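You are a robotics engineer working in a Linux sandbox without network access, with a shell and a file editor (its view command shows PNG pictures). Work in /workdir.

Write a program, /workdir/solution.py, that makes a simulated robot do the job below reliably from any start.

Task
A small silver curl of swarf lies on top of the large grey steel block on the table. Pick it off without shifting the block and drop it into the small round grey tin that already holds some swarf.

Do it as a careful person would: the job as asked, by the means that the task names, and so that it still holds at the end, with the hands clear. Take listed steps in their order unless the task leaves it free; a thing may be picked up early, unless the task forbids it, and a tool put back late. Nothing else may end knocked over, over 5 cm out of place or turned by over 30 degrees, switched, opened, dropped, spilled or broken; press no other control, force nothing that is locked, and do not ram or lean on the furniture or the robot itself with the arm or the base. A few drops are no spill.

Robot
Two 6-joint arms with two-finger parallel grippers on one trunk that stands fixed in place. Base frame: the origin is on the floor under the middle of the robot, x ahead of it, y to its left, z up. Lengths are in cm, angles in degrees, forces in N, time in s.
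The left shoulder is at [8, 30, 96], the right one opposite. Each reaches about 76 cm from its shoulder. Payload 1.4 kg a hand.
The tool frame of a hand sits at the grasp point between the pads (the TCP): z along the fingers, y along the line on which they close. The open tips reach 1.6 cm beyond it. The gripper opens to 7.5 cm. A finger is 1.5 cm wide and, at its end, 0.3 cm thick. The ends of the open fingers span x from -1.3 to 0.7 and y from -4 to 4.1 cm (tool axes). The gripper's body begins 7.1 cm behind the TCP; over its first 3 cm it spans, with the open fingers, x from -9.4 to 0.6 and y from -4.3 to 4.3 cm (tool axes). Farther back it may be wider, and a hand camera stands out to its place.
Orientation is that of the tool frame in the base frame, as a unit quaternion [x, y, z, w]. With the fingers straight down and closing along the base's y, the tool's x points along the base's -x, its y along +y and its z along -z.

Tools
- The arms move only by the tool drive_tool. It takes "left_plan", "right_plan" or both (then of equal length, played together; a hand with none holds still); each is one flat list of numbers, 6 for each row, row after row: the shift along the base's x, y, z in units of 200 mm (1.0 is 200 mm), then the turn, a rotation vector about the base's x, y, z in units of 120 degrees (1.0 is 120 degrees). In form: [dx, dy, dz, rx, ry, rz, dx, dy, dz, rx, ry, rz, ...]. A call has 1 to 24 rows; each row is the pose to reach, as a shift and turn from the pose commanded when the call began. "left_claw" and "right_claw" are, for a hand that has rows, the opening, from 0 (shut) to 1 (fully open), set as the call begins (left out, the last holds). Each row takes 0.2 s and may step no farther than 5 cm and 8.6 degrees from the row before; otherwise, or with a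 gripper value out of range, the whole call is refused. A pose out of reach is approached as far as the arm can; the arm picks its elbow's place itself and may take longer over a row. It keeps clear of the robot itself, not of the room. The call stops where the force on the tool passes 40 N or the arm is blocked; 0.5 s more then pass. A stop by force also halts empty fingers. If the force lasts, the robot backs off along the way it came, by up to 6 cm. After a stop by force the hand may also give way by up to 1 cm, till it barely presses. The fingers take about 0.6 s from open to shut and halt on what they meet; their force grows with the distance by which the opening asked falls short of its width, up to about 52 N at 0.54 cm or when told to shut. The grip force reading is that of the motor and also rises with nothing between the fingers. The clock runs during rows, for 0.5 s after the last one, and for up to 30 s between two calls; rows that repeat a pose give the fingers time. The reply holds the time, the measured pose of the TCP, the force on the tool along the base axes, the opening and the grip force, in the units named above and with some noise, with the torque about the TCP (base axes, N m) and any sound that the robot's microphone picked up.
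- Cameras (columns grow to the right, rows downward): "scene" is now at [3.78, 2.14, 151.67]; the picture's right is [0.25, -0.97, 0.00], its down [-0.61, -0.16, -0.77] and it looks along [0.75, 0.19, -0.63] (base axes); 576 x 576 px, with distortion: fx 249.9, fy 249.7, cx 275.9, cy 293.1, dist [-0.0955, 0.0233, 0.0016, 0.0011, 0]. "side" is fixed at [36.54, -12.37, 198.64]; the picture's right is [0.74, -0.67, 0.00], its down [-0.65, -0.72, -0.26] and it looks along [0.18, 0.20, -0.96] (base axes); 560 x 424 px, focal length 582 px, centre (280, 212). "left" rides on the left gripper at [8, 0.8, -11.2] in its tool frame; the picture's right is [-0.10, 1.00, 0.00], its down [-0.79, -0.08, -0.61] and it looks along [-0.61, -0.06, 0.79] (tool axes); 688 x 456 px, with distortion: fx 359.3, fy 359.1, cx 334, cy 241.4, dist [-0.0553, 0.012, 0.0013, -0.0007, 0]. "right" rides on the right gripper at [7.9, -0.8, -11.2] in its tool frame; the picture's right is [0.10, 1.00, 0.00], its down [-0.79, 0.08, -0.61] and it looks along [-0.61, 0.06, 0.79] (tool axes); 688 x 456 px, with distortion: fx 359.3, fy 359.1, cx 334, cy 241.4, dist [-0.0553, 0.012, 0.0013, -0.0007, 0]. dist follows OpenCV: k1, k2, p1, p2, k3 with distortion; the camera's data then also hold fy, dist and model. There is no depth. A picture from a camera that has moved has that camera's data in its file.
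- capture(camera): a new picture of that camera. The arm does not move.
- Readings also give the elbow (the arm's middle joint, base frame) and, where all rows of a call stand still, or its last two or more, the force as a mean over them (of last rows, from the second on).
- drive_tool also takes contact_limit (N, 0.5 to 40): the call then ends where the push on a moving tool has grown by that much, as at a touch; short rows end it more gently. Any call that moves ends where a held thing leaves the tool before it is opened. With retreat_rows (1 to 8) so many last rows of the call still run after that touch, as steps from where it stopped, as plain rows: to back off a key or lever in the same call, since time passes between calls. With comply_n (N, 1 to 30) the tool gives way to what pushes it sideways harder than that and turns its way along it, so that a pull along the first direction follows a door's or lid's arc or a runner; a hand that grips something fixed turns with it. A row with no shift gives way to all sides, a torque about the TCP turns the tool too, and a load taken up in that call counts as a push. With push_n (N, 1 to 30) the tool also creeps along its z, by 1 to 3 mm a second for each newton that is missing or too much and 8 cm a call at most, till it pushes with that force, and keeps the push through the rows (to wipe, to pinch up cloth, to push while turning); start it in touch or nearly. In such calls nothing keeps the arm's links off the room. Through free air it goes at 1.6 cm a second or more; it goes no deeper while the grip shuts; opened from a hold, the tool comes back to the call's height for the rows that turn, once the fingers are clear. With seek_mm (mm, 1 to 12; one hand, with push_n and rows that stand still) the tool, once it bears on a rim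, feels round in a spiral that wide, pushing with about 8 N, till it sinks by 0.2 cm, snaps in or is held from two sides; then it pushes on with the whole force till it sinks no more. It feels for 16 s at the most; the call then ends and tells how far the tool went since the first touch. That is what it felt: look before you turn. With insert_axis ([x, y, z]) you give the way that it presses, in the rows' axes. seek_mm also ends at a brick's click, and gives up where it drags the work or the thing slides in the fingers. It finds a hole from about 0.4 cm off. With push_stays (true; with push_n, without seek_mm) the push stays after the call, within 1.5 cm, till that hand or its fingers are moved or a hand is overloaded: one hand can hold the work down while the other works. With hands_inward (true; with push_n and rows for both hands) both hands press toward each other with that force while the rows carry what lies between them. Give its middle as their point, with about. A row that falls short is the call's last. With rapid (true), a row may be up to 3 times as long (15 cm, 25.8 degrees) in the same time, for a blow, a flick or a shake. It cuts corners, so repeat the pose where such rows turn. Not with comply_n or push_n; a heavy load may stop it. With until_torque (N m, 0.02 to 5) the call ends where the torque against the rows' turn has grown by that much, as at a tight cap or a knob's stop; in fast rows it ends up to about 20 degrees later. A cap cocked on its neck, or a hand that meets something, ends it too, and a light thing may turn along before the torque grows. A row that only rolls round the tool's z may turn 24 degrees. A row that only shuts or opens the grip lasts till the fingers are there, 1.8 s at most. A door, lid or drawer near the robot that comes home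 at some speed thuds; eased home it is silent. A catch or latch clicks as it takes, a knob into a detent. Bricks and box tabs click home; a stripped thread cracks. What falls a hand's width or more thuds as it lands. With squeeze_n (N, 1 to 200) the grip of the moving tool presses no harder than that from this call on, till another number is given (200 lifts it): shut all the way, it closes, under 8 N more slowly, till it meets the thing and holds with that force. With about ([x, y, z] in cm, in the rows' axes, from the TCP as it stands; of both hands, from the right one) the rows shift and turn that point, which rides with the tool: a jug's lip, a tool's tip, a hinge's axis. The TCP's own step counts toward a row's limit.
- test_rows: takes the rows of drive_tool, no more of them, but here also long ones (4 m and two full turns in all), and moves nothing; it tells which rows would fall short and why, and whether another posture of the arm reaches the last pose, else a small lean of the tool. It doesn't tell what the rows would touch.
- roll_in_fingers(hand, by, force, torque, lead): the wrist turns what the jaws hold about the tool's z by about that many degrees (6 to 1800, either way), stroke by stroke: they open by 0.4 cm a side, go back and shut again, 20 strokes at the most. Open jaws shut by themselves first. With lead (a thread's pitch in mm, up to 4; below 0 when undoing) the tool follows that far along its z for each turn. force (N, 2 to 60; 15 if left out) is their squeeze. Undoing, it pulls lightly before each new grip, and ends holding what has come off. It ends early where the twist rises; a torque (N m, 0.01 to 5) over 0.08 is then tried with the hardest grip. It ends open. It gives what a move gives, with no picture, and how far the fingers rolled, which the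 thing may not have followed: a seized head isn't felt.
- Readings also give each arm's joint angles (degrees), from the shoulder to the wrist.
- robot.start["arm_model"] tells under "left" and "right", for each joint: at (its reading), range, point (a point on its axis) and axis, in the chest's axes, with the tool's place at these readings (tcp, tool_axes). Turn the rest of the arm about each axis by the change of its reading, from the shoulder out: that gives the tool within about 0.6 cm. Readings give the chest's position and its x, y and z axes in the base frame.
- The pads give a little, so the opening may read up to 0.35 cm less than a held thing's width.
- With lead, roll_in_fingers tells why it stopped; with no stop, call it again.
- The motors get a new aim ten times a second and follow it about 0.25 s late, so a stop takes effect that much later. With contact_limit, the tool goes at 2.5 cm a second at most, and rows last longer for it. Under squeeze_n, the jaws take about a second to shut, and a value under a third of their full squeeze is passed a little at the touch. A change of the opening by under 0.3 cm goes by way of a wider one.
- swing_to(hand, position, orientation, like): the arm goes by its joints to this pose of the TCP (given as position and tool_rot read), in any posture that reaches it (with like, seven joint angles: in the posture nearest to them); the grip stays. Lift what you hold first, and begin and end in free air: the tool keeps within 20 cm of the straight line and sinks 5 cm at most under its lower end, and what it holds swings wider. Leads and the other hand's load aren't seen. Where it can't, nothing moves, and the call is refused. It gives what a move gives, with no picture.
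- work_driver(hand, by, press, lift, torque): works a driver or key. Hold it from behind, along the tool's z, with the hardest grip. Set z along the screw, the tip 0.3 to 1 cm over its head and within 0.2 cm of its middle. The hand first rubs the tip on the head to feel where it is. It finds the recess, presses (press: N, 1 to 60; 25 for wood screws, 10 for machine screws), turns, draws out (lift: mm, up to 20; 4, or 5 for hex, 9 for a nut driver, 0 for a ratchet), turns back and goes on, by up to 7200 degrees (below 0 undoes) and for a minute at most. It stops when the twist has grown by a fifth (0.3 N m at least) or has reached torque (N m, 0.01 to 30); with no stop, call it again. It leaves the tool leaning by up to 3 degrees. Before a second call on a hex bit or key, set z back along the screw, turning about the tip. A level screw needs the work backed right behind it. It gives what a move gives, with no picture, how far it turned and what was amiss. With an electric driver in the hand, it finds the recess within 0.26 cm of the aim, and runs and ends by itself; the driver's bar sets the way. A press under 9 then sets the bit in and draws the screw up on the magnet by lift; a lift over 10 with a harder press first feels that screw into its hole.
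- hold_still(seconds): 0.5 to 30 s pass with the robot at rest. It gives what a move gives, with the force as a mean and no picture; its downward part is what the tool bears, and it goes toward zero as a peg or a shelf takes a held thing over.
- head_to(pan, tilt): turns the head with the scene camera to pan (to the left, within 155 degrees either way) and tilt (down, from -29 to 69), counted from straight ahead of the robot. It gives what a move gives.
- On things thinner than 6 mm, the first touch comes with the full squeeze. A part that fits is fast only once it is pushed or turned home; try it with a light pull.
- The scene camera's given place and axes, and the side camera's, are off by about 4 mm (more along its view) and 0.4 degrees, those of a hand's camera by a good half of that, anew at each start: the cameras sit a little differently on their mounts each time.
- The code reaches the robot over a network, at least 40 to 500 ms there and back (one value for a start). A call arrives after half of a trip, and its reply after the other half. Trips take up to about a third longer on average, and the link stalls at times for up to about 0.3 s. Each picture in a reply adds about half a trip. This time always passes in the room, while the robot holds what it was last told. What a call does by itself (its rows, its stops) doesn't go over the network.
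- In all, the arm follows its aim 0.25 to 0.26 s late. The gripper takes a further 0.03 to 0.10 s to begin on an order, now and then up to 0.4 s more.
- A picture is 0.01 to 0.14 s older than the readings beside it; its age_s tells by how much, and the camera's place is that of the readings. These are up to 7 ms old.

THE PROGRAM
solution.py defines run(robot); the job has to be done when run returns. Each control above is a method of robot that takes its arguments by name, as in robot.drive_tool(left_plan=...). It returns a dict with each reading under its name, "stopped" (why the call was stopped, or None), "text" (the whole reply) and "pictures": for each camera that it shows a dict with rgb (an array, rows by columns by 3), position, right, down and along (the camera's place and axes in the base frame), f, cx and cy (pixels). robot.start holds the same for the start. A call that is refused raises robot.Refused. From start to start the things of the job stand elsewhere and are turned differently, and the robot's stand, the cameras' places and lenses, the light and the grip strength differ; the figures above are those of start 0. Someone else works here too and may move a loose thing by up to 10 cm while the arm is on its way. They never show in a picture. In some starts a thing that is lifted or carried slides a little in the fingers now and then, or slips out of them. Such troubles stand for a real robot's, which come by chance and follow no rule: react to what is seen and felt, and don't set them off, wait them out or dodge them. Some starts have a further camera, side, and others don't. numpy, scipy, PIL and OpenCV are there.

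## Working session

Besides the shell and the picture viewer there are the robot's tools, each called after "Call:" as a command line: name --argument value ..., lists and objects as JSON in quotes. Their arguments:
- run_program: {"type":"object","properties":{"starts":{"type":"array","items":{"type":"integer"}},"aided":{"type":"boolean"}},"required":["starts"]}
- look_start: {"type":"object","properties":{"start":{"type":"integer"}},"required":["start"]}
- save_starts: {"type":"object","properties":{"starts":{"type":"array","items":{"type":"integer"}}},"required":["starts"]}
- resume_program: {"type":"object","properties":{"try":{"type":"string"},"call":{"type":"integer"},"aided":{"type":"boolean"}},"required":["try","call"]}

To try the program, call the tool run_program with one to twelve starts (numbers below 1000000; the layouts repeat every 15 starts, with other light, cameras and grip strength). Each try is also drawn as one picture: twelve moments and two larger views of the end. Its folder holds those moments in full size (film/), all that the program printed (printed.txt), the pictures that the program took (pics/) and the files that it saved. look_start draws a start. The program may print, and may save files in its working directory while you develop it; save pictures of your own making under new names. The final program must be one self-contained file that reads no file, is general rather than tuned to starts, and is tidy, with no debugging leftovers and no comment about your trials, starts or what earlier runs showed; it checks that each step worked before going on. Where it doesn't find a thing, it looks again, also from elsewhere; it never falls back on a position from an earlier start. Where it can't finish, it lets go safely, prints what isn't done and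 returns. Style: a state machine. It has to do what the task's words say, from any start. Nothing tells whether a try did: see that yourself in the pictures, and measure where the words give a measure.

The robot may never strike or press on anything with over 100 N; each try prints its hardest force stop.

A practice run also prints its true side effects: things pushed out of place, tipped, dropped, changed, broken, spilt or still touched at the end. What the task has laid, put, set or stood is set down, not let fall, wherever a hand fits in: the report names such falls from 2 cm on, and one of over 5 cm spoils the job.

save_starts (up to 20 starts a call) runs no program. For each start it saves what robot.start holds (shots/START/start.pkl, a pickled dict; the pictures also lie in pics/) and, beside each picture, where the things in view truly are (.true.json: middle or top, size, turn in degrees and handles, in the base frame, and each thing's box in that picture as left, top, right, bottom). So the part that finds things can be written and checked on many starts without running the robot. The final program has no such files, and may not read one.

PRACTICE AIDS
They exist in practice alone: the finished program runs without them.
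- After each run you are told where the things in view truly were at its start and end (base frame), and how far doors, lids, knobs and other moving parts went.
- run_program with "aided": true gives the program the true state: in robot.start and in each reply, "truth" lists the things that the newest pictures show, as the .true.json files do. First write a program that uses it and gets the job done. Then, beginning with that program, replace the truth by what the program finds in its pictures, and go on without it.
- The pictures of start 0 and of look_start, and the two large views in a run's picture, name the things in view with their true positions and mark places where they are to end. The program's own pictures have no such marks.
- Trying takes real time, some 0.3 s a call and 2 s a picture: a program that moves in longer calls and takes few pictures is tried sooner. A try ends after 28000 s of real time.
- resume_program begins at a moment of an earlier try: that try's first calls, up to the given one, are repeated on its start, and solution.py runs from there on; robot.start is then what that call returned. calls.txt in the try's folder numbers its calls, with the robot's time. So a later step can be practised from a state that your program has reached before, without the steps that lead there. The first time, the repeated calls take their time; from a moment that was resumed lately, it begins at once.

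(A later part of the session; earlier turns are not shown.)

```bash
cd /workdir; sed -n 760,1100p solution.py
```

```text
                return self.go_on()
        return self.report(f"the {'tin' if block else 'block'} was not found", State.FAILED)

    def search_block(self):
        """Looks for the curl on the block's top, from other sides if the first does not show it."""
        for distance, steepest, side in islice(self.viewpoints, len(BLOCK_VIEWPOINTS)):
            view = self.survey(self.bench.block_top, distance, steepest, side * self.hand.outward)
            if view is None:
                continue
            self.sight_block(view, spread(1.0, 3.0))
            places = self.bench.block_places()
            if self.spot_curl(view, places[self.bench.shown(view, places)], 16, 0.5):
                return State.APPROACH
        return self.report("the curl was not found on the block", State.SEARCH_BENCH)

    def search_bench(self):
        """Looks over all of the bench that the hands reach, beginning where the curl was lost."""
        origin = self.bench.block_top if self.left_at is None else self.left_at
        places = self.bench_places()
        looks = np.zeros(len(places))
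        for side in (1, -1) * 6:
            target = places[np.argmin(length((places - origin)[:, :2]) + 12 * looks)]
            self.use(min(self.hands, key=lambda hand: hand.distance(target)))
            view = self.survey(target, 30, 55, side * self.hand.outward)
            looks += length(places - target) < 8
            if view is not None:
                looks += self.bench.shown(view, places)
                if self.spot_on_bench(view, places, 0.4):
                    return State.APPROACH
        return self.report("the curl was found neither on the block nor on the bench", State.FAILED)

    def approach(self):
        """Brings the open fingers to a little short of the curl. At the block, a fresh hand looks for itself first."""
        on_block = self.above_block(self.curl)
        hands = sorted(self.hands, key=lambda hand: hand is not self.hand) if on_block else self.hands_for(self.curl)
        hand = next((hand for hand in hands if self.plan_grasp(hand) and self.plan_release(hand)[0]), None)
        if hand is None:
            return self.report("no hand can take the curl from where it lies to the tin", State.FAILED)
        self.use(hand)
        if on_block and hand is not hands[0]:
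            return State.SEARCH_BLOCK
        hand.pinch = pinch_point(self.pitch)
        self.travel(self.posture(self.standoff()))
        hand.grip(self.opening)
        if on_block:
            self.sight_block(hand.look(), spread(0.7, 1.5))
        return State.GRASP

    def grasp(self):
        """Lowers the fingers round the curl, pinches it and lifts it."""
        self.left_at = self.curl
        if self.lower_to_block() if self.above_block(self.curl) else self.lower_to_bench():
            self.hand.grip(0)
            self.holding = self.hand.width > EMPTY_WIDTH
        self.lift(3)
        if not self.holding:
            raise Trouble("the fingers did not get hold of the curl")
        return State.CARRY

    def carry(self):
        """Takes the curl to above the tin and makes sure with the hand camera that the tin is there."""
        tin = find_tin(self.head_view())
        if tin is not None:
            self.bench.tin_rim = tin
        pitch, above_tin = self.plan_release(self.hand)
        if pitch is None:
            return self.report("the tin is out of this hand's reach", State.PUT_BACK)
        self.azimuth, self.pitch = self.hand.bearing(self.bench.tin_rim), pitch
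        self.travel(above_tin, 2.5)
        self.sight_tin(self.hand.look(), 1.5, 0.7, 2.5)
        return State.RELEASE

    def put_back(self):
        """Sets the curl down where it was taken from."""
        if not self.plan_grasp(self.hand):
            raise Trouble("the curl cannot be put back")
        self.travel(self.posture(self.curl + 3.5 * UP), 2.5)
        self.bring(self.curl + 1.5 * UP, 1.0)
        self.feel_support()
        self.let_go(3)
        return self.go_on()

    def release(self):
        """Lowers the curl into the tin's mouth as far as the fingers fit, lets go and draws the fingers out."""
        beyond = 0.6 * heading(self.azimuth)
        self.bring(self.bench.tin_rim + beyond + 2.5 * UP, 1.0)
        self.sight_tin(self.hand.look(), 0.5, 0.55, 1.0)
        self.move([self.release_posture(self.bench.tin_rim + beyond)], 0.8)
        if not self.at_mouth(self.hand.pinch_place()):
            raise Trouble("the fingers did not get to the tin's mouth")
        self.let_go(5)
        return State.CHECK

    def check(self):
        """Makes sure that the curl has neither stayed in the fingers nor landed beside the tin."""
        self.hand.grip(0)
        self.holding = self.hand.width > EMPTY_WIDTH
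        if self.holding:
            return self.report("the curl stayed in the fingers", State.CARRY)
        view = self.survey(self.bench.tin_rim - TIN_HEIGHT * UP, 34, 55, self.hand.outward)
        if view is not None:
            self.sight_tin(view, 1.5, 0.6, 2.5)
            places = self.bench_places()
            if self.spot_on_bench(view, places[length(places - self.bench.tin_rim) < 15], 0.5):
                return self.report("the curl landed beside the tin", State.APPROACH)
        return State.DONE

    def finish(self):
        """Puts a curl that is still held back, and parks the hand."""
        for step in [self.put_back] * self.holding + [self.park] * self.bench.known():
            try:
                step()
            except (Trouble, self.robot.Refused) as trouble:
                print(f"Setback while clearing up: {trouble}.")

    # Seeing

    def head_view(self):
        return View(self.robot.capture(camera="scene")["pictures"]["scene"])

    def survey(self, target, distance, steepest, side):
        """A hand picture of a target from above, past the shut fingers; None if the arm cannot get there."""
        q = self.bench.survey_posture(self.hand, target, distance, steepest, side)
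        if q is None:
            return None
        self.travel(q)
        if self.hand.width > EMPTY_WIDTH:
            self.hand.grip(0)
        return self.hand.look()

    def sight_block(self, view, sd):
        """Corrects the hand's error, and the picture's place, by the block's edges."""
        pose = self.bench.block_axes, self.bench.block_top
        R, p, share = search_outline(view, block_outline, *pose, self.hand.pose()[1], sd)
        if share < 0.75:
            raise Trouble("the hand camera does not show the block where it was")
        self.hand.correct(R, p, *pose)
        self.hand.place(view)

    def sight_tin(self, view, shift_sd, least_share, tolerance):
        """Takes the tin's place from a hand picture, and corrects the hand's height by its rim."""
        rim = self.bench.tin_rim
        _, seen, share = search_outline(view, tin_outline, np.eye(3), rim, self.hand.pose()[1], spread(shift_sd, 1.5))
        if share < least_share or abs(seen[2] - rim[2]) > tolerance or length(seen - rim) > 2 * tolerance:
            raise Trouble("the hand camera does not show the tin where it was")
        self.hand.shift_error[2] += rim[2] - seen[2]
        self.hand.place(view)
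        self.bench.tin_rim = np.r_[seen[:2], rim[2]]

    def spot_curl(self, view, places, count, least):
        found = find_curl(view, places, count, least)
        if found:
            self.curl, self.curl_yaw = found
        return bool(found)

    def spot_on_bench(self, view, places, least):
        """Looks for the curl at those of the places that a picture shows, and makes sure from closer by."""
        if not self.spot_curl(view, places[self.bench.shown(view, places)], 12, least):
            return False
        near = places[length(places - self.curl) < 4]
        for side in (1, -1):
            view = self.survey(self.curl, 24, 45, side * self.hand.outward)
            if view is None:
                continue
            with suppress(Trouble):
                self.sight_tin(view, 1.5, 0.85, 2.5)
            if self.spot_curl(view, near[self.bench.shown(view, near)], 3, 0.48):
                return True
        return False

    def bench_places(self):
        places = grid(0.5, *WORK_AREA, BENCH_Z + CURL_HEIGHT)
        reach = np.minimum(*[hand.distance(places) for hand in self.hands])
        return places[(reach < 72) & (self.bench.room(places) > 0.5)]

    def above_block(self, point, margin=0.0):
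        offset = (point - self.bench.block_top) @ self.bench.block_axes
        return offset[2] > -1 and np.all(np.abs(offset[:2]) < BLOCK[:2] / 2 + 0.5 + margin)

    def at_mouth(self, point):
        offset = point - self.bench.tin_rim
        return length(offset[:2]) < 2.0 and offset[2] < 3.0

    # Planning

    def hands_for(self, point):
        """The hands in the order of how far they have to stretch to take a curl from a point to the tin."""
        return sorted(self.hands, key=lambda hand: max(hand.distance(point), hand.distance(self.bench.tin_rim)))

    def standoff(self):
        """Where the approach ends. At the block the camera sees both ends from there, which gives the distance."""
        if self.above_block(self.curl):
            return (self.curl + self.bench.block_top) / 2 + 3.5 * UP - 9 * heading(self.azimuth)
        return self.curl + 4.5 * UP - heading(self.azimuth)

    def plan_grasp(self, hand):
        """Chooses an attitude that takes the curl by its ends or, failing that, across; False if there is none."""
        bearing, on_block = hand.bearing(self.curl), self.above_block(self.curl)
        spare = 0 if on_block else heading(bearing)  # Over the bench the hand cannot flatten to reach farther.
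        for pitches, grip_turn in product(BLOCK_PITCHES if on_block else BENCH_PITCHES, GRIP_TURNS):
            self.azimuth = bearing + (self.curl_yaw + grip_turn - bearing + 90) % 180 - 90
            self.opening = np.abs(heading(grip_turn)) @ [CURL_LENGTH, 2 * CURL_RADIUS, 0] + PICK_PLAY
            points = [self.curl - 0.5 * UP, self.curl + 3.5 * UP + spare, self.standoff()]
            self.pitch, _ = self.bench.postures(hand, points, self.azimuth, pitches, JOINT_MARGINS)
            if self.pitch and (on_block or self.open_to(hand)):
                return True
        return False

    def open_to(self, hand):
        """Whether the planned grasp keeps the fingers off the block and the tin, and the curl in the camera's sight."""
        R, pinch = attitude(self.azimuth, self.pitch), pinch_point(self.pitch)
        fingers = (finger_edges(self.opening)[0] - pinch) @ R.T + self.curl
        eye = R @ (hand.mount[1] - pinch) + self.curl
        return self.bench.room(fingers).min() > 0.2 and self.bench.in_sight(eye, self.curl)

    def plan_release(self, hand):
        """A pitch for the tin and the joints above it. A far tin takes a flat hand, which cannot come down as low."""
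        rim = self.bench.tin_rim
        for lowest in (0.5, 2.0):
            points = [rim + 5 * UP, rim + lowest * UP]
            pitch, postures = self.bench.postures(hand, points, hand.bearing(rim), TIN_PITCHES, JOINT_MARGINS)
            if pitch:
                return pitch, postures[0]
        return None, None

    def release_posture(self, point):
        """Joints for the lowest place over a point of the tin's mouth where opened fingers and arm stay clear."""
        edges = finger_edges(self.hand.width + LET_GO_PLAY)[0] - self.hand.pinch
        for height, pitch in product(np.arange(-2.0, 2.6, 0.25), range(self.pitch, self.pitch - 7, -2)):
            fingers = edges @ attitude(self.azimuth, pitch).T + point + height * UP - self.bench.tin_rim
            if np.all((length(fingers[:, :2]) < TIN_RADIUS - 0.9) | (fingers[:, 2] > 0.8)):
                _, postures = self.bench.postures(self.hand, [point + height * UP], self.azimuth, [pitch], [1])
                if postures:
                    return postures[0]
        raise Trouble("the hand does not get down to the tin")

    def posture(self, point):
        """Joints for the pinch point at the planned attitude, or a flatter one where that is out of reach."""
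        _, postures = self.bench.postures(self.hand, [point], self.azimuth, range(self.pitch, 1, -2), [4, 1])
        if postures is None:
            raise Trouble("the arm does not get where it should")
        return postures[0]

    # Moving

    def move(self, stations, step):
        stopped = self.hand.follow(stations, step)
        if self.holding and (stopped or self.hand.width <= EMPTY_WIDTH):
            self.hand.grip(0)
            if self.hand.width <= EMPTY_WIDTH:
                self.holding, self.left_at = False, self.hand.pinch_place()
                raise Trouble("the curl slipped out of the fingers")
        if stopped:
            raise Trouble(f"the arm was stopped ({stopped})")

    def travel(self, goal, step=3.5):
        self.move(self.bench.route(self.hand, goal), step)

    def bring(self, point, step):
        self.move([self.posture(point)], step)

    def lift(self, height):
        """Goes straight up, and on if the hand had been pressing down and has not risen enough."""
        goal = self.hand.pinch_place() + height * UP
        for _ in range(3):
            self.bring(goal, 1.2)
            if self.hand.pinch_place()[2] > goal[2] - 1.2:
                break

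    def let_go(self, height):
        self.hand.grip(self.hand.width + LET_GO_PLAY)
        self.holding, self.left_at = False, self.hand.pinch_place()
        self.lift(height)

    def park(self):
        if np.abs(self.hand.q - self.hand.home).max() > 5:
            self.travel(self.hand.home)

    def use(self, hand):
        if hand is not self.hand:
            self.park()
            self.hand = hand

    def aligned(self, slack=0.0):
        """Whether the curl lies between the fingertips. One that lies along them leaves more play ahead."""
        ahead, aside, above = (self.hand.pinch_place() - self.curl) @ turn(np.radians(self.azimuth) * UP)
        play = 0.25 + 0.75 * heading(self.azimuth - self.curl_yaw)[1] ** 2
        return abs(ahead) < play + slack and abs(aside) < 0.6 + slack and above < 0.12 + slack

    def lower_to_block(self):
        """Comes down round the curl, correcting the hand by the block's edges after each step."""
        for height, step in ((3.5, 1.5), (1.4, 0.8), *[(-0.3, 0.6)] * 3):
            self.bring(self.curl + height * UP, step)
            self.sight_block(self.hand.look(), spread([0.2, 0.2, 0.4], 0.5))
            if self.aligned():
                break
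        return self.aligned(slack=0.4)

    def lower_to_bench(self):
        """Comes down round the curl by sight, and anew if the bench is not felt at the height that was assumed."""
        for _ in range(4):
            if not self.follow_curl():
                break
            self.bring(self.curl + 1.5 * UP, 1.0)
            if abs(self.feel_support()) < 0.2 and self.aligned(slack=0.2):
                return True
            self.lift(3)
        return False

    def follow_curl(self):
        """Finds the curl on the bench anew from close by; False if it is gone."""
        view = self.hand.look()
        places = self.curl + grid(0.3, (-3, 3), (-3, 3), 0)
        found = find_curl(view, places[self.bench.shown(view, places)], 6, 0.33)
        if not found or abs((found[1] - self.curl_yaw + 90) % 180 - 90) > 25:
            return False
        self.curl = found[0]
        return True

    def feel_support(self):
        """Sets the fingertips down on what the curl lay on, and corrects the hand's height; returns by how much."""
        if not self.hand.touch_down(4.0):
            raise Trouble("the fingers found nothing to rest on")
        correction = self.curl[2] - 0.1 - self.hand.pinch_place()[2]
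        self.hand.shift_error[2] += correction
        return correction


def run(robot):
    Job(robot).run()
```

Call:
run_program --starts '[1005,1006,1007,1008,1009,1010,1011,1012]'

```text
start 1005: the program ran to its end; ended at 92 s after 44 calls; force stops 0; side effects: none; picture: runs/029_start1005/film.png
truly, at the start (base frame, cm): swarf tin middle [56.4, -4.9, 92.5], turned -163.0 degrees; paint brush middle [68.0, -41.0, 90.8], turned -82.0 degrees; large grey steel block middle [66.2, 15.0, 98.3], turned -90.0 degrees
truly, at the end (base frame, cm): swarf curl middle [56.6, -5.0, 92.0], turned -125.0 degrees; swarf tin middle [56.4, -4.9, 92.5], turned -163.0 degrees; paint brush middle [68.0, -41.0, 90.8], turned -82.0 degrees
truly, parts that move: front vice jaw slides from -12 (shut) to 22 (open) mm: 0.4 at the start, 0.4 to 0.4 on the way, 0.4 at the end; red plate lock lever turns from 0 (shut) to 60 (open) degrees: 0 at the start, 0 to 0 on the way, 0 at the end; brass vice spindle turns from -3960 (shut) to 2160 (open) degrees: -65 at the start, -65 to -65 on the way, -65 at the end
Done: the curl is in the tin.

start 1006: the program ran to its end; ended at 101 s after 43 calls; force stops 0; side effects: none; picture: runs/029_start1006/film.png
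truly, at the start (base frame, cm): swarf curl middle [54.4, 14.0, 107.1], turned -90.0 degrees; swarf tin middle [50.5, -8.0, 92.5], turned 20.0 degrees; swarf curl middle [51.2, -9.9, 90.9], turned 11.0 degrees; large grey steel block middle [56.1, 20.0, 98.3], turned -90.0 degrees; swarf curl middle [51.0, -8.5, 90.9], turned 17.0 degrees; swarf curl middle [50.3, -7.3, 90.9], turned 23.0 degrees; swarf curl middle [50.1, -6.0, 90.9], turned 29.0 degrees; red T-handle vice wrench middle [66.0, -5.1, 91.2], turned -85.0 degrees; paint brush middle [73.0, -36.0, 90.8], turned -82.0 degrees
truly, at the end (base frame, cm): swarf curl middle [51.0, -8.4, 92.0], turned -130.0 degrees; swarf tin middle [50.5, -8.0, 92.5], turned 20.0 degrees; large grey steel block middle [56.1, 20.0, 98.3], turned -90.0 degrees; swarf curl middle [51.2, -9.9, 90.9], turned 11.0 degrees; swarf curl middle [51.0, -8.5, 90.9], turned 17.0 degrees
Done: the curl is in the tin.

start 1007: the program ran to its end; ended at 92 s after 43 calls; force stops 0; side effects: none; picture: runs/029_start1007/film.png
truly, at the start (base frame, cm): swarf curl middle [67.5, 9.0, 107.1], turned -90.0 degrees; swarf tin middle [49.5, -15.5, 92.5], turned 178.0 degrees; swarf curl middle [49.2, -14.8, 90.9], turned 175.0 degrees; swarf curl middle [49.6, -13.5, 90.9], turned 169.0 degrees; paint brush middle [68.0, -41.0, 90.8], turned -82.0 degrees; large grey steel block middle [69.2, 15.0, 98.3], turned -90.0 degrees
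truly, at the end (base frame, cm): swarf curl middle [49.7, -15.1, 92.0], turned -128.0 degrees; swarf tin middle [49.5, -15.5, 92.5], turned 178.0 degrees; swarf curl middle [49.1, -17.5, 90.9], turned -174.0 degrees; swarf curl middle [49.5, -16.5, 90.9], turned -177.0 degrees; swarf curl middle [49.2, -14.8, 90.9], turned 175.0 degrees; swarf curl middle [49.6, -13.5, 90.9], turned 169.0 degrees; paint brush middle [68.0, -41.0, 90.8], turned -82.0 degrees; blue shop rag middle [72.2, 51.8, 90.1], its own corners [[60.6, 62.7, 90.1], [61.2, 40.9, 90.1], [83.2, 41.4, 90.1], [82.6, 63.2, 90.1]], 100% lying open
truly, parts that move: front vice jaw slides from -12 (shut) to 22 (open) mm: 0.4 at the start, 0.4 to 0.4 on the way, 0.4 at the end; red plate lock lever turns from 0 (shut) to 60 (open) degrees: 0 at the start, 0 to 0 on the way, 0 at the end; brass vice spindle turns from -3960 (shut) to 2160 (open) degrees: -65 at the start, -65 to -65 on the way, -65 at the end; back vice jaw slides from -12 (shut) to 22 (open) mm: 0.4 at the start, 0.4 to 0.4 on the way, 0.4 at the end
Done: the curl is in the tin.

start 1008: the program ran to its end; ended at 102 s after 44 calls; force stops 0; side effects: none; picture: runs/029_start1008/film.png
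truly, at the start (base frame, cm): swarf tin middle [52.1, -10.8, 92.5], turned 137.0 degrees; paint brush middle [68.0, -41.0, 90.8], turned -82.0 degrees; large grey steel block middle [68.1, 15.0, 98.3], turned -90.0 degrees
truly, at the end (base frame, cm): swarf tin middle [52.1, -10.8, 92.5], turned 137.0 degrees; paint brush middle [68.0, -41.0, 90.8], turned -82.0 degrees; swarf curl middle [50.5, -12.1, 90.9], turned 146.0 degrees; swarf curl middle [51.6, -11.3, 90.9], turned 140.0 degrees; blue shop rag middle [72.2, 51.8, 90.1], its own corners [[60.6, 62.7, 90.1], [61.2, 40.9, 90.1], [83.2, 41.4, 90.1], [82.6, 63.2, 90.1]], 100% lying open; swarf curl middle [52.4, -10.2, 90.9], turned 133.0 degrees
truly, parts that move: front vice jaw slides from -12 (shut) to 22 (open) mm: 0.4 at the start, 0.4 to 0.4 on the way, 0.4 at the end; red plate lock lever turns from 0 (shut) to 60 (open) degrees: 0 at the start, 0 to 0 on the way, 0 at the end; brass vice spindle turns from -3960 (shut) to 2160 (open) degrees: -65 at the start, -65 to -65 on the way, -65 at the end; back vice jaw slides from -12 (shut) to 22 (open) mm: 0.4 at the start, 0.4 to 0.4 on the way, 0.4 at the end
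Done: the curl is in the tin.

start 1009: the program ran to its end; ended at 89 s after 43 calls; force stops 0; side effects: none; picture: runs/029_start1009/film.png
truly, at the start (base frame, cm): swarf curl middle [58.3, 3.7, 107.1], turned -90.0 degrees; swarf tin middle [52.6, -21.4, 92.5], turned -133.0 degrees; swarf curl middle [51.9, -21.2, 90.9], turned -136.0 degrees; large grey steel block middle [60.0, 9.7, 98.3], turned -90.0 degrees; red T-handle vice wrench middle [69.9, -15.4, 91.2], turned -85.0 degrees; paint brush middle [68.0, -41.0, 90.8], turned -82.0 degrees
truly, at the end (base frame, cm): swarf curl middle [52.8, -21.2, 92.0], turned -83.0 degrees; swarf tin middle [52.6, -21.4, 92.5], turned -133.0 degrees; swarf curl middle [51.9, -21.2, 90.9], turned -136.0 degrees; paint brush middle [68.0, -41.0, 90.8], turned -82.0 degrees
truly, parts that move: red plate lock lever turns from 0 (shut) to 60 (open) degrees: 0 at the start, 0 to 0 on the way, 0 at the end
Done: the curl is in the tin.

start 1010: the program ran to its end; ended at 91 s after 44 calls; force stops 0; side effects: none; picture: runs/029_start1010/film.png
truly, at the start (base frame, cm): swarf curl middle [47.8, 4.0, 107.1], turned -90.0 degrees; swarf tin middle [42.1, -11.5, 92.5], turned 57.0 degrees; swarf curl middle [41.5, -11.1, 90.9], turned 60.0 degrees; swarf curl middle [43.8, -12.6, 90.9], turned 48.0 degrees; swarf curl middle [42.8, -11.6, 90.9], turned 54.0 degrees; swarf curl middle [40.5, -10.1, 90.9], turned 66.0 degrees; large grey steel block middle [49.5, 10.0, 98.3], turned -90.0 degrees; red T-handle vice wrench middle [59.4, -15.1, 91.2], turned -85.0 degrees; paint brush middle [68.0, -46.0, 90.8], turned -82.0 degrees; blue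 shop rag middle [72.2, 46.8, 90.1], its own corners [[60.6, 57.7, 90.1], [61.2, 35.9, 90.1], [83.2, 36.4, 90.1], [82.6, 58.2, 90.1]], 100% lying open
truly, at the end (base frame, cm): swarf curl middle [41.9, -11.1, 92.0], turned -125.0 degrees; swarf tin middle [42.1, -11.5, 92.5], turned 57.0 degrees; swarf curl middle [43.8, -12.6, 90.9], turned 48.0 degrees; swarf curl middle [42.8, -11.6, 90.9], turned 54.0 degrees; swarf curl middle [41.5, -11.1, 90.9], turned 60.0 degrees; swarf curl middle [40.5, -10.1, 90.9], turned 66.0 degrees; large grey steel block middle [49.5, 10.0, 98.3], turned -90.0 degrees; paint brush middle [68.0, -46.0, 90.8], turned -82.0 degrees; red T-handle vice wrench middle [59.4, -15.1, 91.2], turned -85.0 degrees; blue shop rag middle [72.2, 46.8, 90.1], its own corners [[60.6, 57.7, 90.1], [61.2, 35.9, 90.1], [83.2, 36.4, 90.1], [82.6, 58.2, 90.1]], 100% lying open
Done: the curl is in the tin.

start 1011: the program ran to its end; ended at 93 s after 43 calls; force stops 0; side effects: none; picture: runs/029_start1011/film.png
truly, at the start (base frame, cm): swarf curl middle [63.3, 16.1, 107.1], turned -90.0 degrees; swarf tin middle [46.3, 9.5, 92.5], turned 111.0 degrees; swarf curl middle [44.3, 9.0, 90.9], turned 120.0 degrees; swarf curl middle [45.6, 9.2, 90.9], turned 114.0 degrees; swarf curl middle [46.8, 10.0, 90.9], turned 108.0 degrees; swarf curl middle [48.2, 10.2, 90.9], turned 102.0 degrees; large grey steel block middle [65.0, 22.1, 98.3], turned -90.0 degrees
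truly, at the end (base frame, cm): swarf curl middle [47.0, 9.5, 92.0], turned -104.0 degrees; swarf tin middle [46.3, 9.5, 92.5], turned 111.0 degrees; swarf curl middle [44.3, 9.0, 90.9], turned 120.0 degrees; swarf curl middle [46.8, 10.0, 90.9], turned 108.0 degrees; swarf curl middle [45.7, 9.2, 90.9], turned 114.0 degrees; swarf curl middle [48.2, 10.2, 90.9], turned 102.0 degrees; large grey steel block middle [65.0, 22.1, 98.3], turned -90.0 degrees
truly, parts that move: front vice jaw slides from -12 (shut) to 22 (open) mm: 0.4 at the start, 0.4 to 0.4 on the way, 0.4 at the end
Done: the curl is in the tin.

start 1012: the program ran to its end; ended at 100 s after 43 calls; force stops 0; side effects: none; picture: runs/029_start1012/film.png
truly, at the start (base frame, cm): swarf curl middle [67.8, 4.0, 107.1], turned -90.0 degrees; swarf tin middle [54.4, -3.3, 92.5], turned 66.0 degrees; swarf curl middle [53.8, -3.0, 90.9], turned 69.0 degrees; swarf curl middle [52.7, -2.2, 90.9], turned 75.0 degrees; swarf curl middle [56.2, -4.1, 90.9], turned 57.0 degrees; swarf curl middle [55.1, -3.3, 90.9], turned 63.0 degrees; large grey steel block middle [69.5, 10.0, 98.3], turned -90.0 degrees; red T-handle vice wrench middle [79.4, -15.1, 91.2], turned -85.0 degrees
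truly, at the end (base frame, cm): swarf curl middle [54.8, -3.4, 92.0], turned -113.0 degrees; swarf tin middle [54.4, -3.3, 92.5], turned 66.0 degrees
Done: the curl is in the tin.
```

View /workdir/runs/029_start1008/film.png

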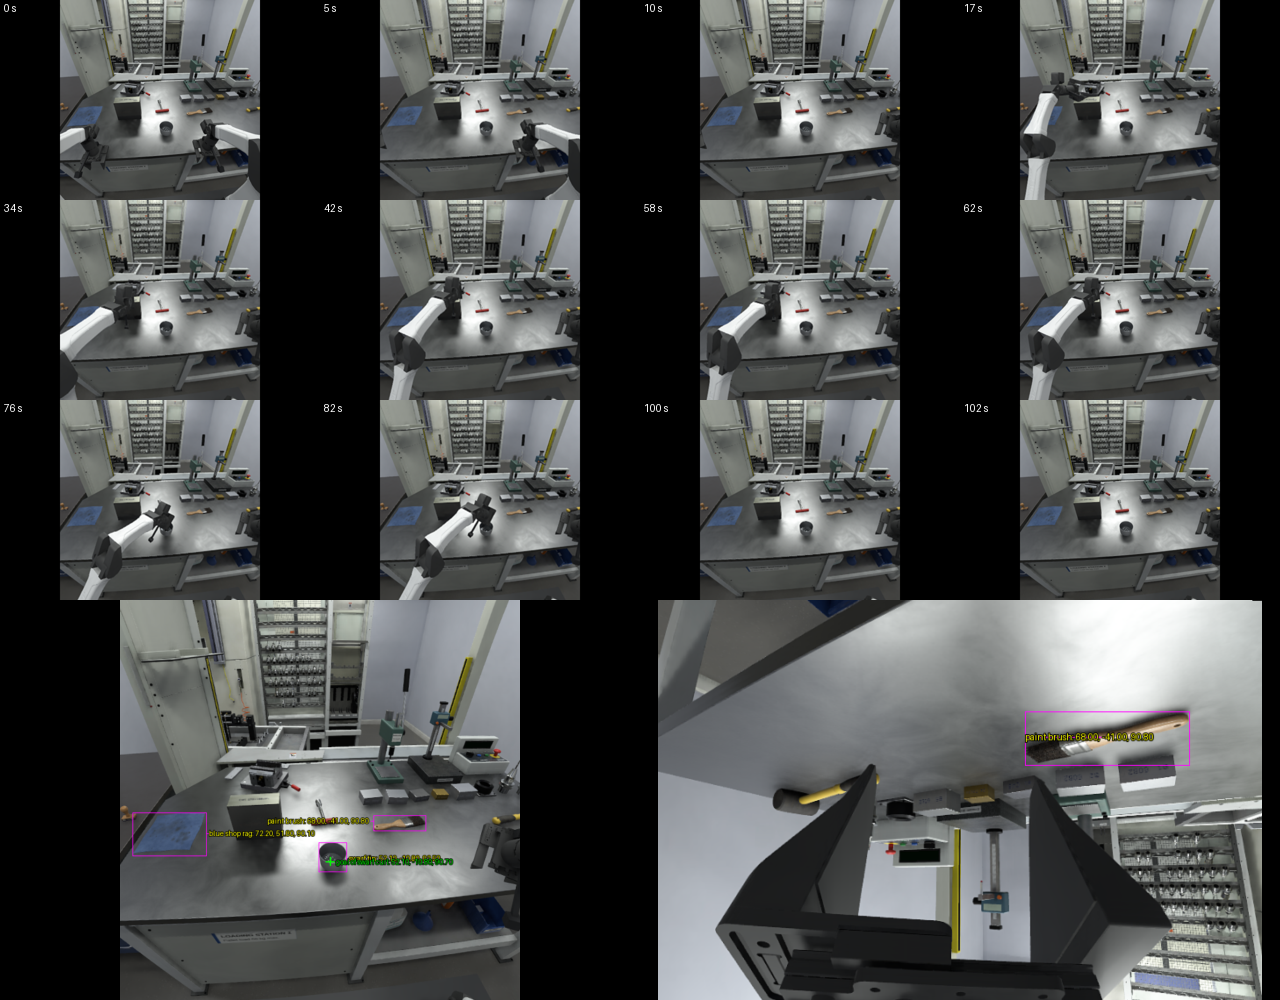

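```bash
cd /workdir; cat intin.py; ls runs/029_start1008 runs/029_start1008/pics runs/029_start1008/film; cat runs/029_start1008/printed.txt
```

```text
"""intin.py out.png runs...: for each run, the tin before (first hand picture over it) and after (last hand picture), enlarged"""
import sys,glob,json,re,cv2,numpy as np
import importlib.util
spec=importlib.util.spec_from_file_location('F','/workdir/final.py'); F=importlib.util.module_from_spec(spec); spec.loader.exec_module(F)
def view(png):
    d=json.load(open(png[:-4]+'.json')); d=dict(d); d['rgb']=cv2.imread(png)[...,::-1]; return d
def crop(png,rim,size=260):
    d=view(png); 
    if 'f' not in d: print(d.keys())
    V=F.View(d); R,seen,share=F.search_outline(V,F.tin_outline,np.eye(3),rim,V.p,F.spread(1.5,1.5))
    a=np.linspace(0,6.28,30); P=V.project(seen+4.6*np.c_[np.cos(a),np.sin(a),0*a]); c=(P.min(0)+P.max(0))/2; h=(P.max(0)-P.min(0)).max()/2*1.05
    im=cv2.getRectSubPix(np.ascontiguousarray(d['rgb'][...,::-1]),(int(2*h),int(2*h)),tuple(c))
    im=cv2.resize(im,(size,size),interpolation=cv2.INTER_CUBIC).astype(float); im=255*np.clip(im/np.percentile(im,99),0,1)**0.7
    return im.astype(np.uint8)
ims=[]
for d in sys.argv[2:]:
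    hand=sorted(p for p in glob.glob(d+'/pics/*.png') if re.search('left|right',p) and '/000_' not in p)
    scene=sorted(glob.glob(d+'/pics/*_scene.png'))[1]
    rim=F.find_tin(F.View(view(scene)))
    row=[crop(hand[k],rim) for k in (-3,-1)]
    im=np.hstack(row); cv2.putText(im,d.split('start')[1]+' before',(3,15),0,.5,(0,255,255),1); cv2.putText(im,'after',(265,15),0,.5,(0,255,255),1); ims.append(im)
n=3
while len(ims)%n: ims.append(0*ims[0])
cv2.imwrite(sys.argv[1],np.vstack([np.hstack(ims[i:i+n]) for i in range(0,len(ims),n)]))
runs/029_start1008:
calls.txt
film
film.png
pics
printed.txt
solution.py

runs/029_start1008/film:
00_0s.png
01_5s.png
02_10s.png
03_17s.png
04_34s.png
05_42s.png
06_58s.png
07_62s.png
08_76s.png
09_82s.png
10_100s.png
11_102s.png

runs/029_start1008/pics:
000_left.json
000_left.png
000_right.json
000_right.png
000_scene.json
000_scene.png
000_side.json
000_side.png
007_scene.json
007_scene.png
014_left.json
014_left.png
019_left.json
019_left.png
023_left.json
023_left.png
027_left.json
027_left.png
030_left.json
030_left.png
035_scene.json
035_scene.png
039_left.json
039_left.png
042_left.json
042_left.png
054_left.json
054_left.png
Done: the curl is in the tin.
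```

Call:
run_program --starts '[1013,1014,1015,1016,1017,1018,1019]'

```text
start 1013: the program ran to its end; ended at 92 s after 45 calls; force stops 0; side effects: none; picture: runs/030_start1013/film.png
truly, at the start (base frame, cm): swarf curl middle [49.2, 9.0, 107.1], turned -90.0 degrees; swarf tin middle [42.3, -9.3, 92.5], turned -54.0 degrees; swarf curl middle [40.7, -10.5, 90.9], turned -63.0 degrees; swarf curl middle [42.0, -9.9, 90.9], turned -57.0 degrees; swarf curl middle [42.9, -8.9, 90.9], turned -51.0 degrees; swarf curl middle [44.1, -8.3, 90.9], turned -45.0 degrees; large grey steel block middle [50.9, 15.0, 98.3], turned -90.0 degrees; red T-handle vice wrench middle [60.8, -10.1, 91.2], turned -85.0 degrees; paint brush middle [68.0, -41.0, 90.8], turned -82.0 degrees
truly, at the end (base frame, cm): swarf curl middle [40.6, -8.0, 90.9], turned -157.0 degrees; swarf tin middle [42.3, -9.3, 92.5], turned -54.0 degrees; large grey steel block middle [50.9, 15.0, 98.3], turned -90.0 degrees; swarf curl middle [40.7, -10.5, 90.9], turned -63.0 degrees; swarf curl middle [41.9, -9.9, 90.9], turned -57.0 degrees; paint brush middle [68.0, -41.0, 90.8], turned -82.0 degrees; swarf curl middle [42.9, -8.9, 90.9], turned -51.0 degrees; swarf curl middle [44.1, -8.3, 90.9], turned -45.0 degrees
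Done: the curl is in the tin.

start 1014: the program ran to its end; ended at 88 s after 43 calls; force stops 0; side effects: none; picture: runs/030_start1014/film.png
truly, at the start (base frame, cm): swarf curl middle [53.3, 3.5, 107.1], turned -90.0 degrees; swarf tin middle [44.1, -25.0, 92.5], turned -50.0 degrees; swarf curl middle [42.6, -26.3, 90.9], turned -59.0 degrees; swarf curl middle [43.8, -25.6, 90.9], turned -53.0 degrees; large grey steel block middle [55.0, 9.5, 98.3], turned -90.0 degrees; swarf curl middle [44.6, -24.5, 90.9], turned -47.0 degrees; swarf curl middle [45.9, -23.9, 90.9], turned -41.0 degrees; paint brush middle [63.0, -36.0, 90.8], turned -82.0 degrees
truly, at the end (base frame, cm): swarf curl middle [44.1, -25.1, 92.0], turned -82.0 degrees; swarf tin middle [44.1, -25.0, 92.5], turned -50.0 degrees; swarf curl middle [42.6, -26.3, 90.9], turned -59.0 degrees; swarf curl middle [43.8, -25.6, 90.9], turned -52.0 degrees; swarf curl middle [44.6, -24.5, 90.9], turned -47.0 degrees; swarf curl middle [45.9, -23.9, 90.9], turned -41.0 degrees; paint brush middle [63.0, -36.0, 90.8], turned -82.0 degrees; blue shop rag middle [67.2, 56.8, 90.1], its own corners [[55.6, 67.7, 90.1], [56.2, 45.9, 90.1], [78.2, 46.4, 90.1], [77.6, 68.2, 90.1]], 100% lying open; large grey steel block middle [55.0, 9.5, 98.3], turned -90.0 degrees
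truly, parts that move: red plate lock lever turns from 0 (shut) to 60 (open) degrees: 0 at the start, 0 to 0 on the way, 0 at the end
Done: the curl is in the tin.

start 1015: the program ran to its end; ended at 94 s after 43 calls; force stops 0; side effects: none; picture: runs/030_start1015/film.png
truly, at the start (base frame, cm): swarf tin middle [54.5, -14.3, 92.5], turned -153.0 degrees; paint brush middle [68.0, -41.0, 90.8], turned -82.0 degrees; large grey steel block middle [66.3, 15.0, 98.3], turned -90.0 degrees
truly, at the end (base frame, cm): swarf curl middle [54.9, -14.5, 92.0], turned -131.0 degrees; swarf tin middle [54.5, -14.3, 92.5], turned -153.0 degrees; paint brush middle [68.0, -41.0, 90.8], turned -82.0 degrees; swarf curl middle [55.2, -16.3, 90.9], turned -144.0 degrees; swarf curl middle [54.8, -14.9, 90.9], turned -150.0 degrees; swarf curl middle [53.9, -13.9, 90.9], turned -156.0 degrees; swarf curl middle [53.6, -12.5, 90.9], turned -162.0 degrees
truly, parts that move: front vice jaw slides from -12 (shut) to 22 (open) mm: 0.4 at the start, 0.4 to 0.4 on the way, 0.4 at the end; red plate lock lever turns from 0 (shut) to 60 (open) degrees: 0 at the start, 0 to 0 on the way, 0 at the end; brass vice spindle turns from -3960 (shut) to 2160 (open) degrees: -65 at the start, -65 to -65 on the way, -65 at the end
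Done: the curl is in the tin.

start 1016: the program ran to its end; ended at 89 s after 43 calls; force stops 0; side effects: none; picture: runs/030_start1016/film.png
truly, at the start (base frame, cm): swarf curl middle [62.6, 14.0, 107.1], turned -90.0 degrees; swarf tin middle [54.4, -13.7, 92.5], turned 124.0 degrees; large grey steel block middle [64.3, 20.0, 98.3], turned -90.0 degrees; paint brush middle [63.0, -36.0, 90.8], turned -82.0 degrees
truly, at the end (base frame, cm): swarf curl middle [54.0, -13.2, 92.0], turned -142.0 degrees; swarf tin middle [54.4, -13.7, 92.5], turned 124.0 degrees; paint brush middle [63.0, -36.0, 90.8], turned -82.0 degrees; swarf curl middle [52.5, -14.6, 90.9], turned 133.0 degrees; swarf curl middle [53.8, -14.1, 90.9], turned 127.0 degrees; blue shop rag middle [67.2, 56.8, 90.1], its own corners [[55.6, 67.7, 90.1], [56.2, 45.9, 90.1], [78.2, 46.4, 90.1], [77.6, 68.2, 90.1]], 100% lying open; swarf curl middle [54.8, -13.1, 90.9], turned 121.0 degrees; large grey steel block middle [64.3, 20.0, 98.3], turned -90.0 degrees; swarf curl middle [56.1, -12.6, 90.9], turned 115.0 degrees
truly, parts that move: front vice jaw slides from -12 (shut) to 22 (open) mm: 0.4 at the start, 0.4 to 0.4 on the way, 0.4 at the end; red plate lock lever turns from 0 (shut) to 60 (open) degrees: 0 at the start, 0 to 0 on the way, 0 at the end; brass vice spindle turns from -3960 (shut) to 2160 (open) degrees: -65 at the start, -65 to -65 on the way, -65 at the end; back vice jaw slides from -12 (shut) to 22 (open) mm: 0.4 at the start, 0.4 to 0.4 on the way, 0.4 at the end
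Done: the curl is in the tin.

start 1017: the program ran to its end; ended at 88 s after 43 calls; force stops 0; side effects: none; picture: runs/030_start1017/film.png
truly, at the start (base frame, cm): swarf curl middle [51.1, 14.0, 107.1], turned -90.0 degrees; swarf tin middle [43.4, -8.7, 92.5], turned -13.0 degrees; swarf curl middle [42.9, -10.6, 90.9], turned -22.0 degrees; swarf curl middle [43.5, -9.4, 90.9], turned -16.0 degrees; swarf curl middle [43.6, -8.0, 90.9], turned -10.0 degrees; large grey steel block middle [52.8, 20.0, 98.3], turned -90.0 degrees; swarf curl middle [44.2, -6.8, 90.9], turned -4.0 degrees; paint brush middle [68.0, -36.0, 90.8], turned -82.0 degrees; red T-handle vice wrench middle [62.7, -5.1, 91.2], turned -85.0 degrees
truly, at the end (base frame, cm): swarf curl middle [43.5, -8.9, 92.0], turned -136.0 degrees; swarf tin middle [43.4, -8.7, 92.5], turned -13.0 degrees; large grey steel block middle [52.8, 20.0, 98.3], turned -90.0 degrees; swarf curl middle [42.9, -10.6, 90.9], turned -22.0 degrees; swarf curl middle [43.5, -9.4, 90.9], turned -16.0 degrees; paint brush middle [68.0, -36.0, 90.8], turned -82.0 degrees; swarf curl middle [43.6, -8.0, 90.9], turned -10.0 degrees; swarf curl middle [44.2, -6.8, 90.9], turned -4.0 degrees
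Done: the curl is in the tin.

start 1018: the program ran to its end; ended at 89 s after 43 calls; force stops 0; side effects: none; picture: runs/030_start1018/film.png
truly, at the start (base frame, cm): swarf tin middle [45.6, -5.5, 92.5], turned -116.0 degrees; paint brush middle [68.0, -41.0, 90.8], turned -82.0 degrees; large grey steel block middle [69.5, 15.0, 98.3], turned -90.0 degrees
truly, at the end (base frame, cm): swarf curl middle [45.6, -5.3, 92.0], turned -140.0 degrees; swarf tin middle [45.6, -5.5, 92.5], turned -116.0 degrees; paint brush middle [68.0, -41.0, 90.8], turned -82.0 degrees; swarf curl middle [47.3, -6.7, 90.9], turned -107.0 degrees; swarf curl middle [44.9, -5.5, 90.9], turned -119.0 degrees; swarf curl middle [46.2, -5.8, 90.9], turned -113.0 degrees; swarf curl middle [43.8, -4.6, 90.9], turned -125.0 degrees; blue shop rag middle [72.2, 51.8, 90.1], its own corners [[60.6, 62.7, 90.1], [61.2, 40.9, 90.1], [83.2, 41.4, 90.1], [82.6, 63.2, 90.1]], 100% lying open
truly, parts that move: front vice jaw slides from -12 (shut) to 22 (open) mm: 0.4 at the start, 0.4 to 0.4 on the way, 0.4 at the end; red plate lock lever turns from 0 (shut) to 60 (open) degrees: 0 at the start, 0 to 0 on the way, 0 at the end; brass vice spindle turns from -3960 (shut) to 2160 (open) degrees: -65 at the start, -65 to -65 on the way, -65 at the end; back vice jaw slides from -12 (shut) to 22 (open) mm: 0.4 at the start, 0.4 to 0.4 on the way, 0.4 at the end
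Done: the curl is in the tin.

start 1019: the program ran to its end; ended at 92 s after 44 calls; force stops 0; side effects: none; picture: runs/030_start1019/film.png
truly, at the start (base frame, cm): swarf curl middle [52.0, 9.0, 107.1], turned -90.0 degrees; swarf tin middle [43.5, -18.6, 92.5], turned 159.0 degrees; swarf curl middle [42.5, -20.4, 90.9], turned 168.0 degrees; swarf curl middle [43.3, -19.3, 90.9], turned 162.0 degrees; swarf curl middle [43.5, -17.9, 90.9], turned 156.0 degrees; swarf curl middle [44.2, -16.7, 90.9], turned 150.0 degrees; large grey steel block middle [53.7, 15.0, 98.3], turned -90.0 degrees; red T-handle vice wrench middle [63.6, -10.1, 91.2], turned -85.0 degrees; paint brush middle [68.0, -41.0, 90.8], turned -82.0 degrees
truly, at the end (base frame, cm): swarf curl middle [43.0, -18.7, 92.0], turned -156.0 degrees; swarf tin middle [43.5, -18.6, 92.5], turned 159.0 degrees; swarf curl middle [42.5, -20.4, 90.9], turned 168.0 degrees; swarf curl middle [43.2, -19.3, 90.9], turned 162.0 degrees; swarf curl middle [43.5, -17.9, 90.9], turned 156.0 degrees; swarf curl middle [44.2, -16.7, 90.9], turned 150.0 degrees; large grey steel block middle [53.7, 15.0, 98.3], turned -90.0 degrees; paint brush middle [68.0, -41.0, 90.8], turned -82.0 degrees; blue shop rag middle [72.2, 51.8, 90.1], its own corners [[60.6, 62.7, 90.1], [61.2, 40.9, 90.1], [83.2, 41.4, 90.1], [82.6, 63.2, 90.1]], 100% lying open
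Done: the curl is in the tin.
```

```bash
cd /workdir; python3 intin.py view/intin.png runs/029_start* runs/030_start*; python3 - <<'E'
import cv2,numpy as np
ims=[cv2.imread(f'runs/029_start1008/pics/{n}_left.png') for n in ('014','030','039','054')]
cv2.imwrite('view/s1008.png',np.vstack([np.hstack(ims[:2]),np.hstack(ims[2:])]))
E
grep -c Setback runs/029_*/printed.txt runs/030_*/printed.txt; cmp runs/030_start1019/solution.py solution.py && echo same
```

```text
runs/029_start1005/printed.txt:0
runs/029_start1006/printed.txt:0
runs/029_start1007/printed.txt:0
runs/029_start1008/printed.txt:0
runs/029_start1009/printed.txt:0
runs/029_start1010/printed.txt:0
runs/029_start1011/printed.txt:0
runs/029_start1012/printed.txt:0
runs/030_start1013/printed.txt:0
runs/030_start1014/printed.txt:0
runs/030_start1015/printed.txt:0
runs/030_start1016/printed.txt:0
runs/030_start1017/printed.txt:0
runs/030_start1018/printed.txt:0
runs/030_start1019/printed.txt:0
same
```

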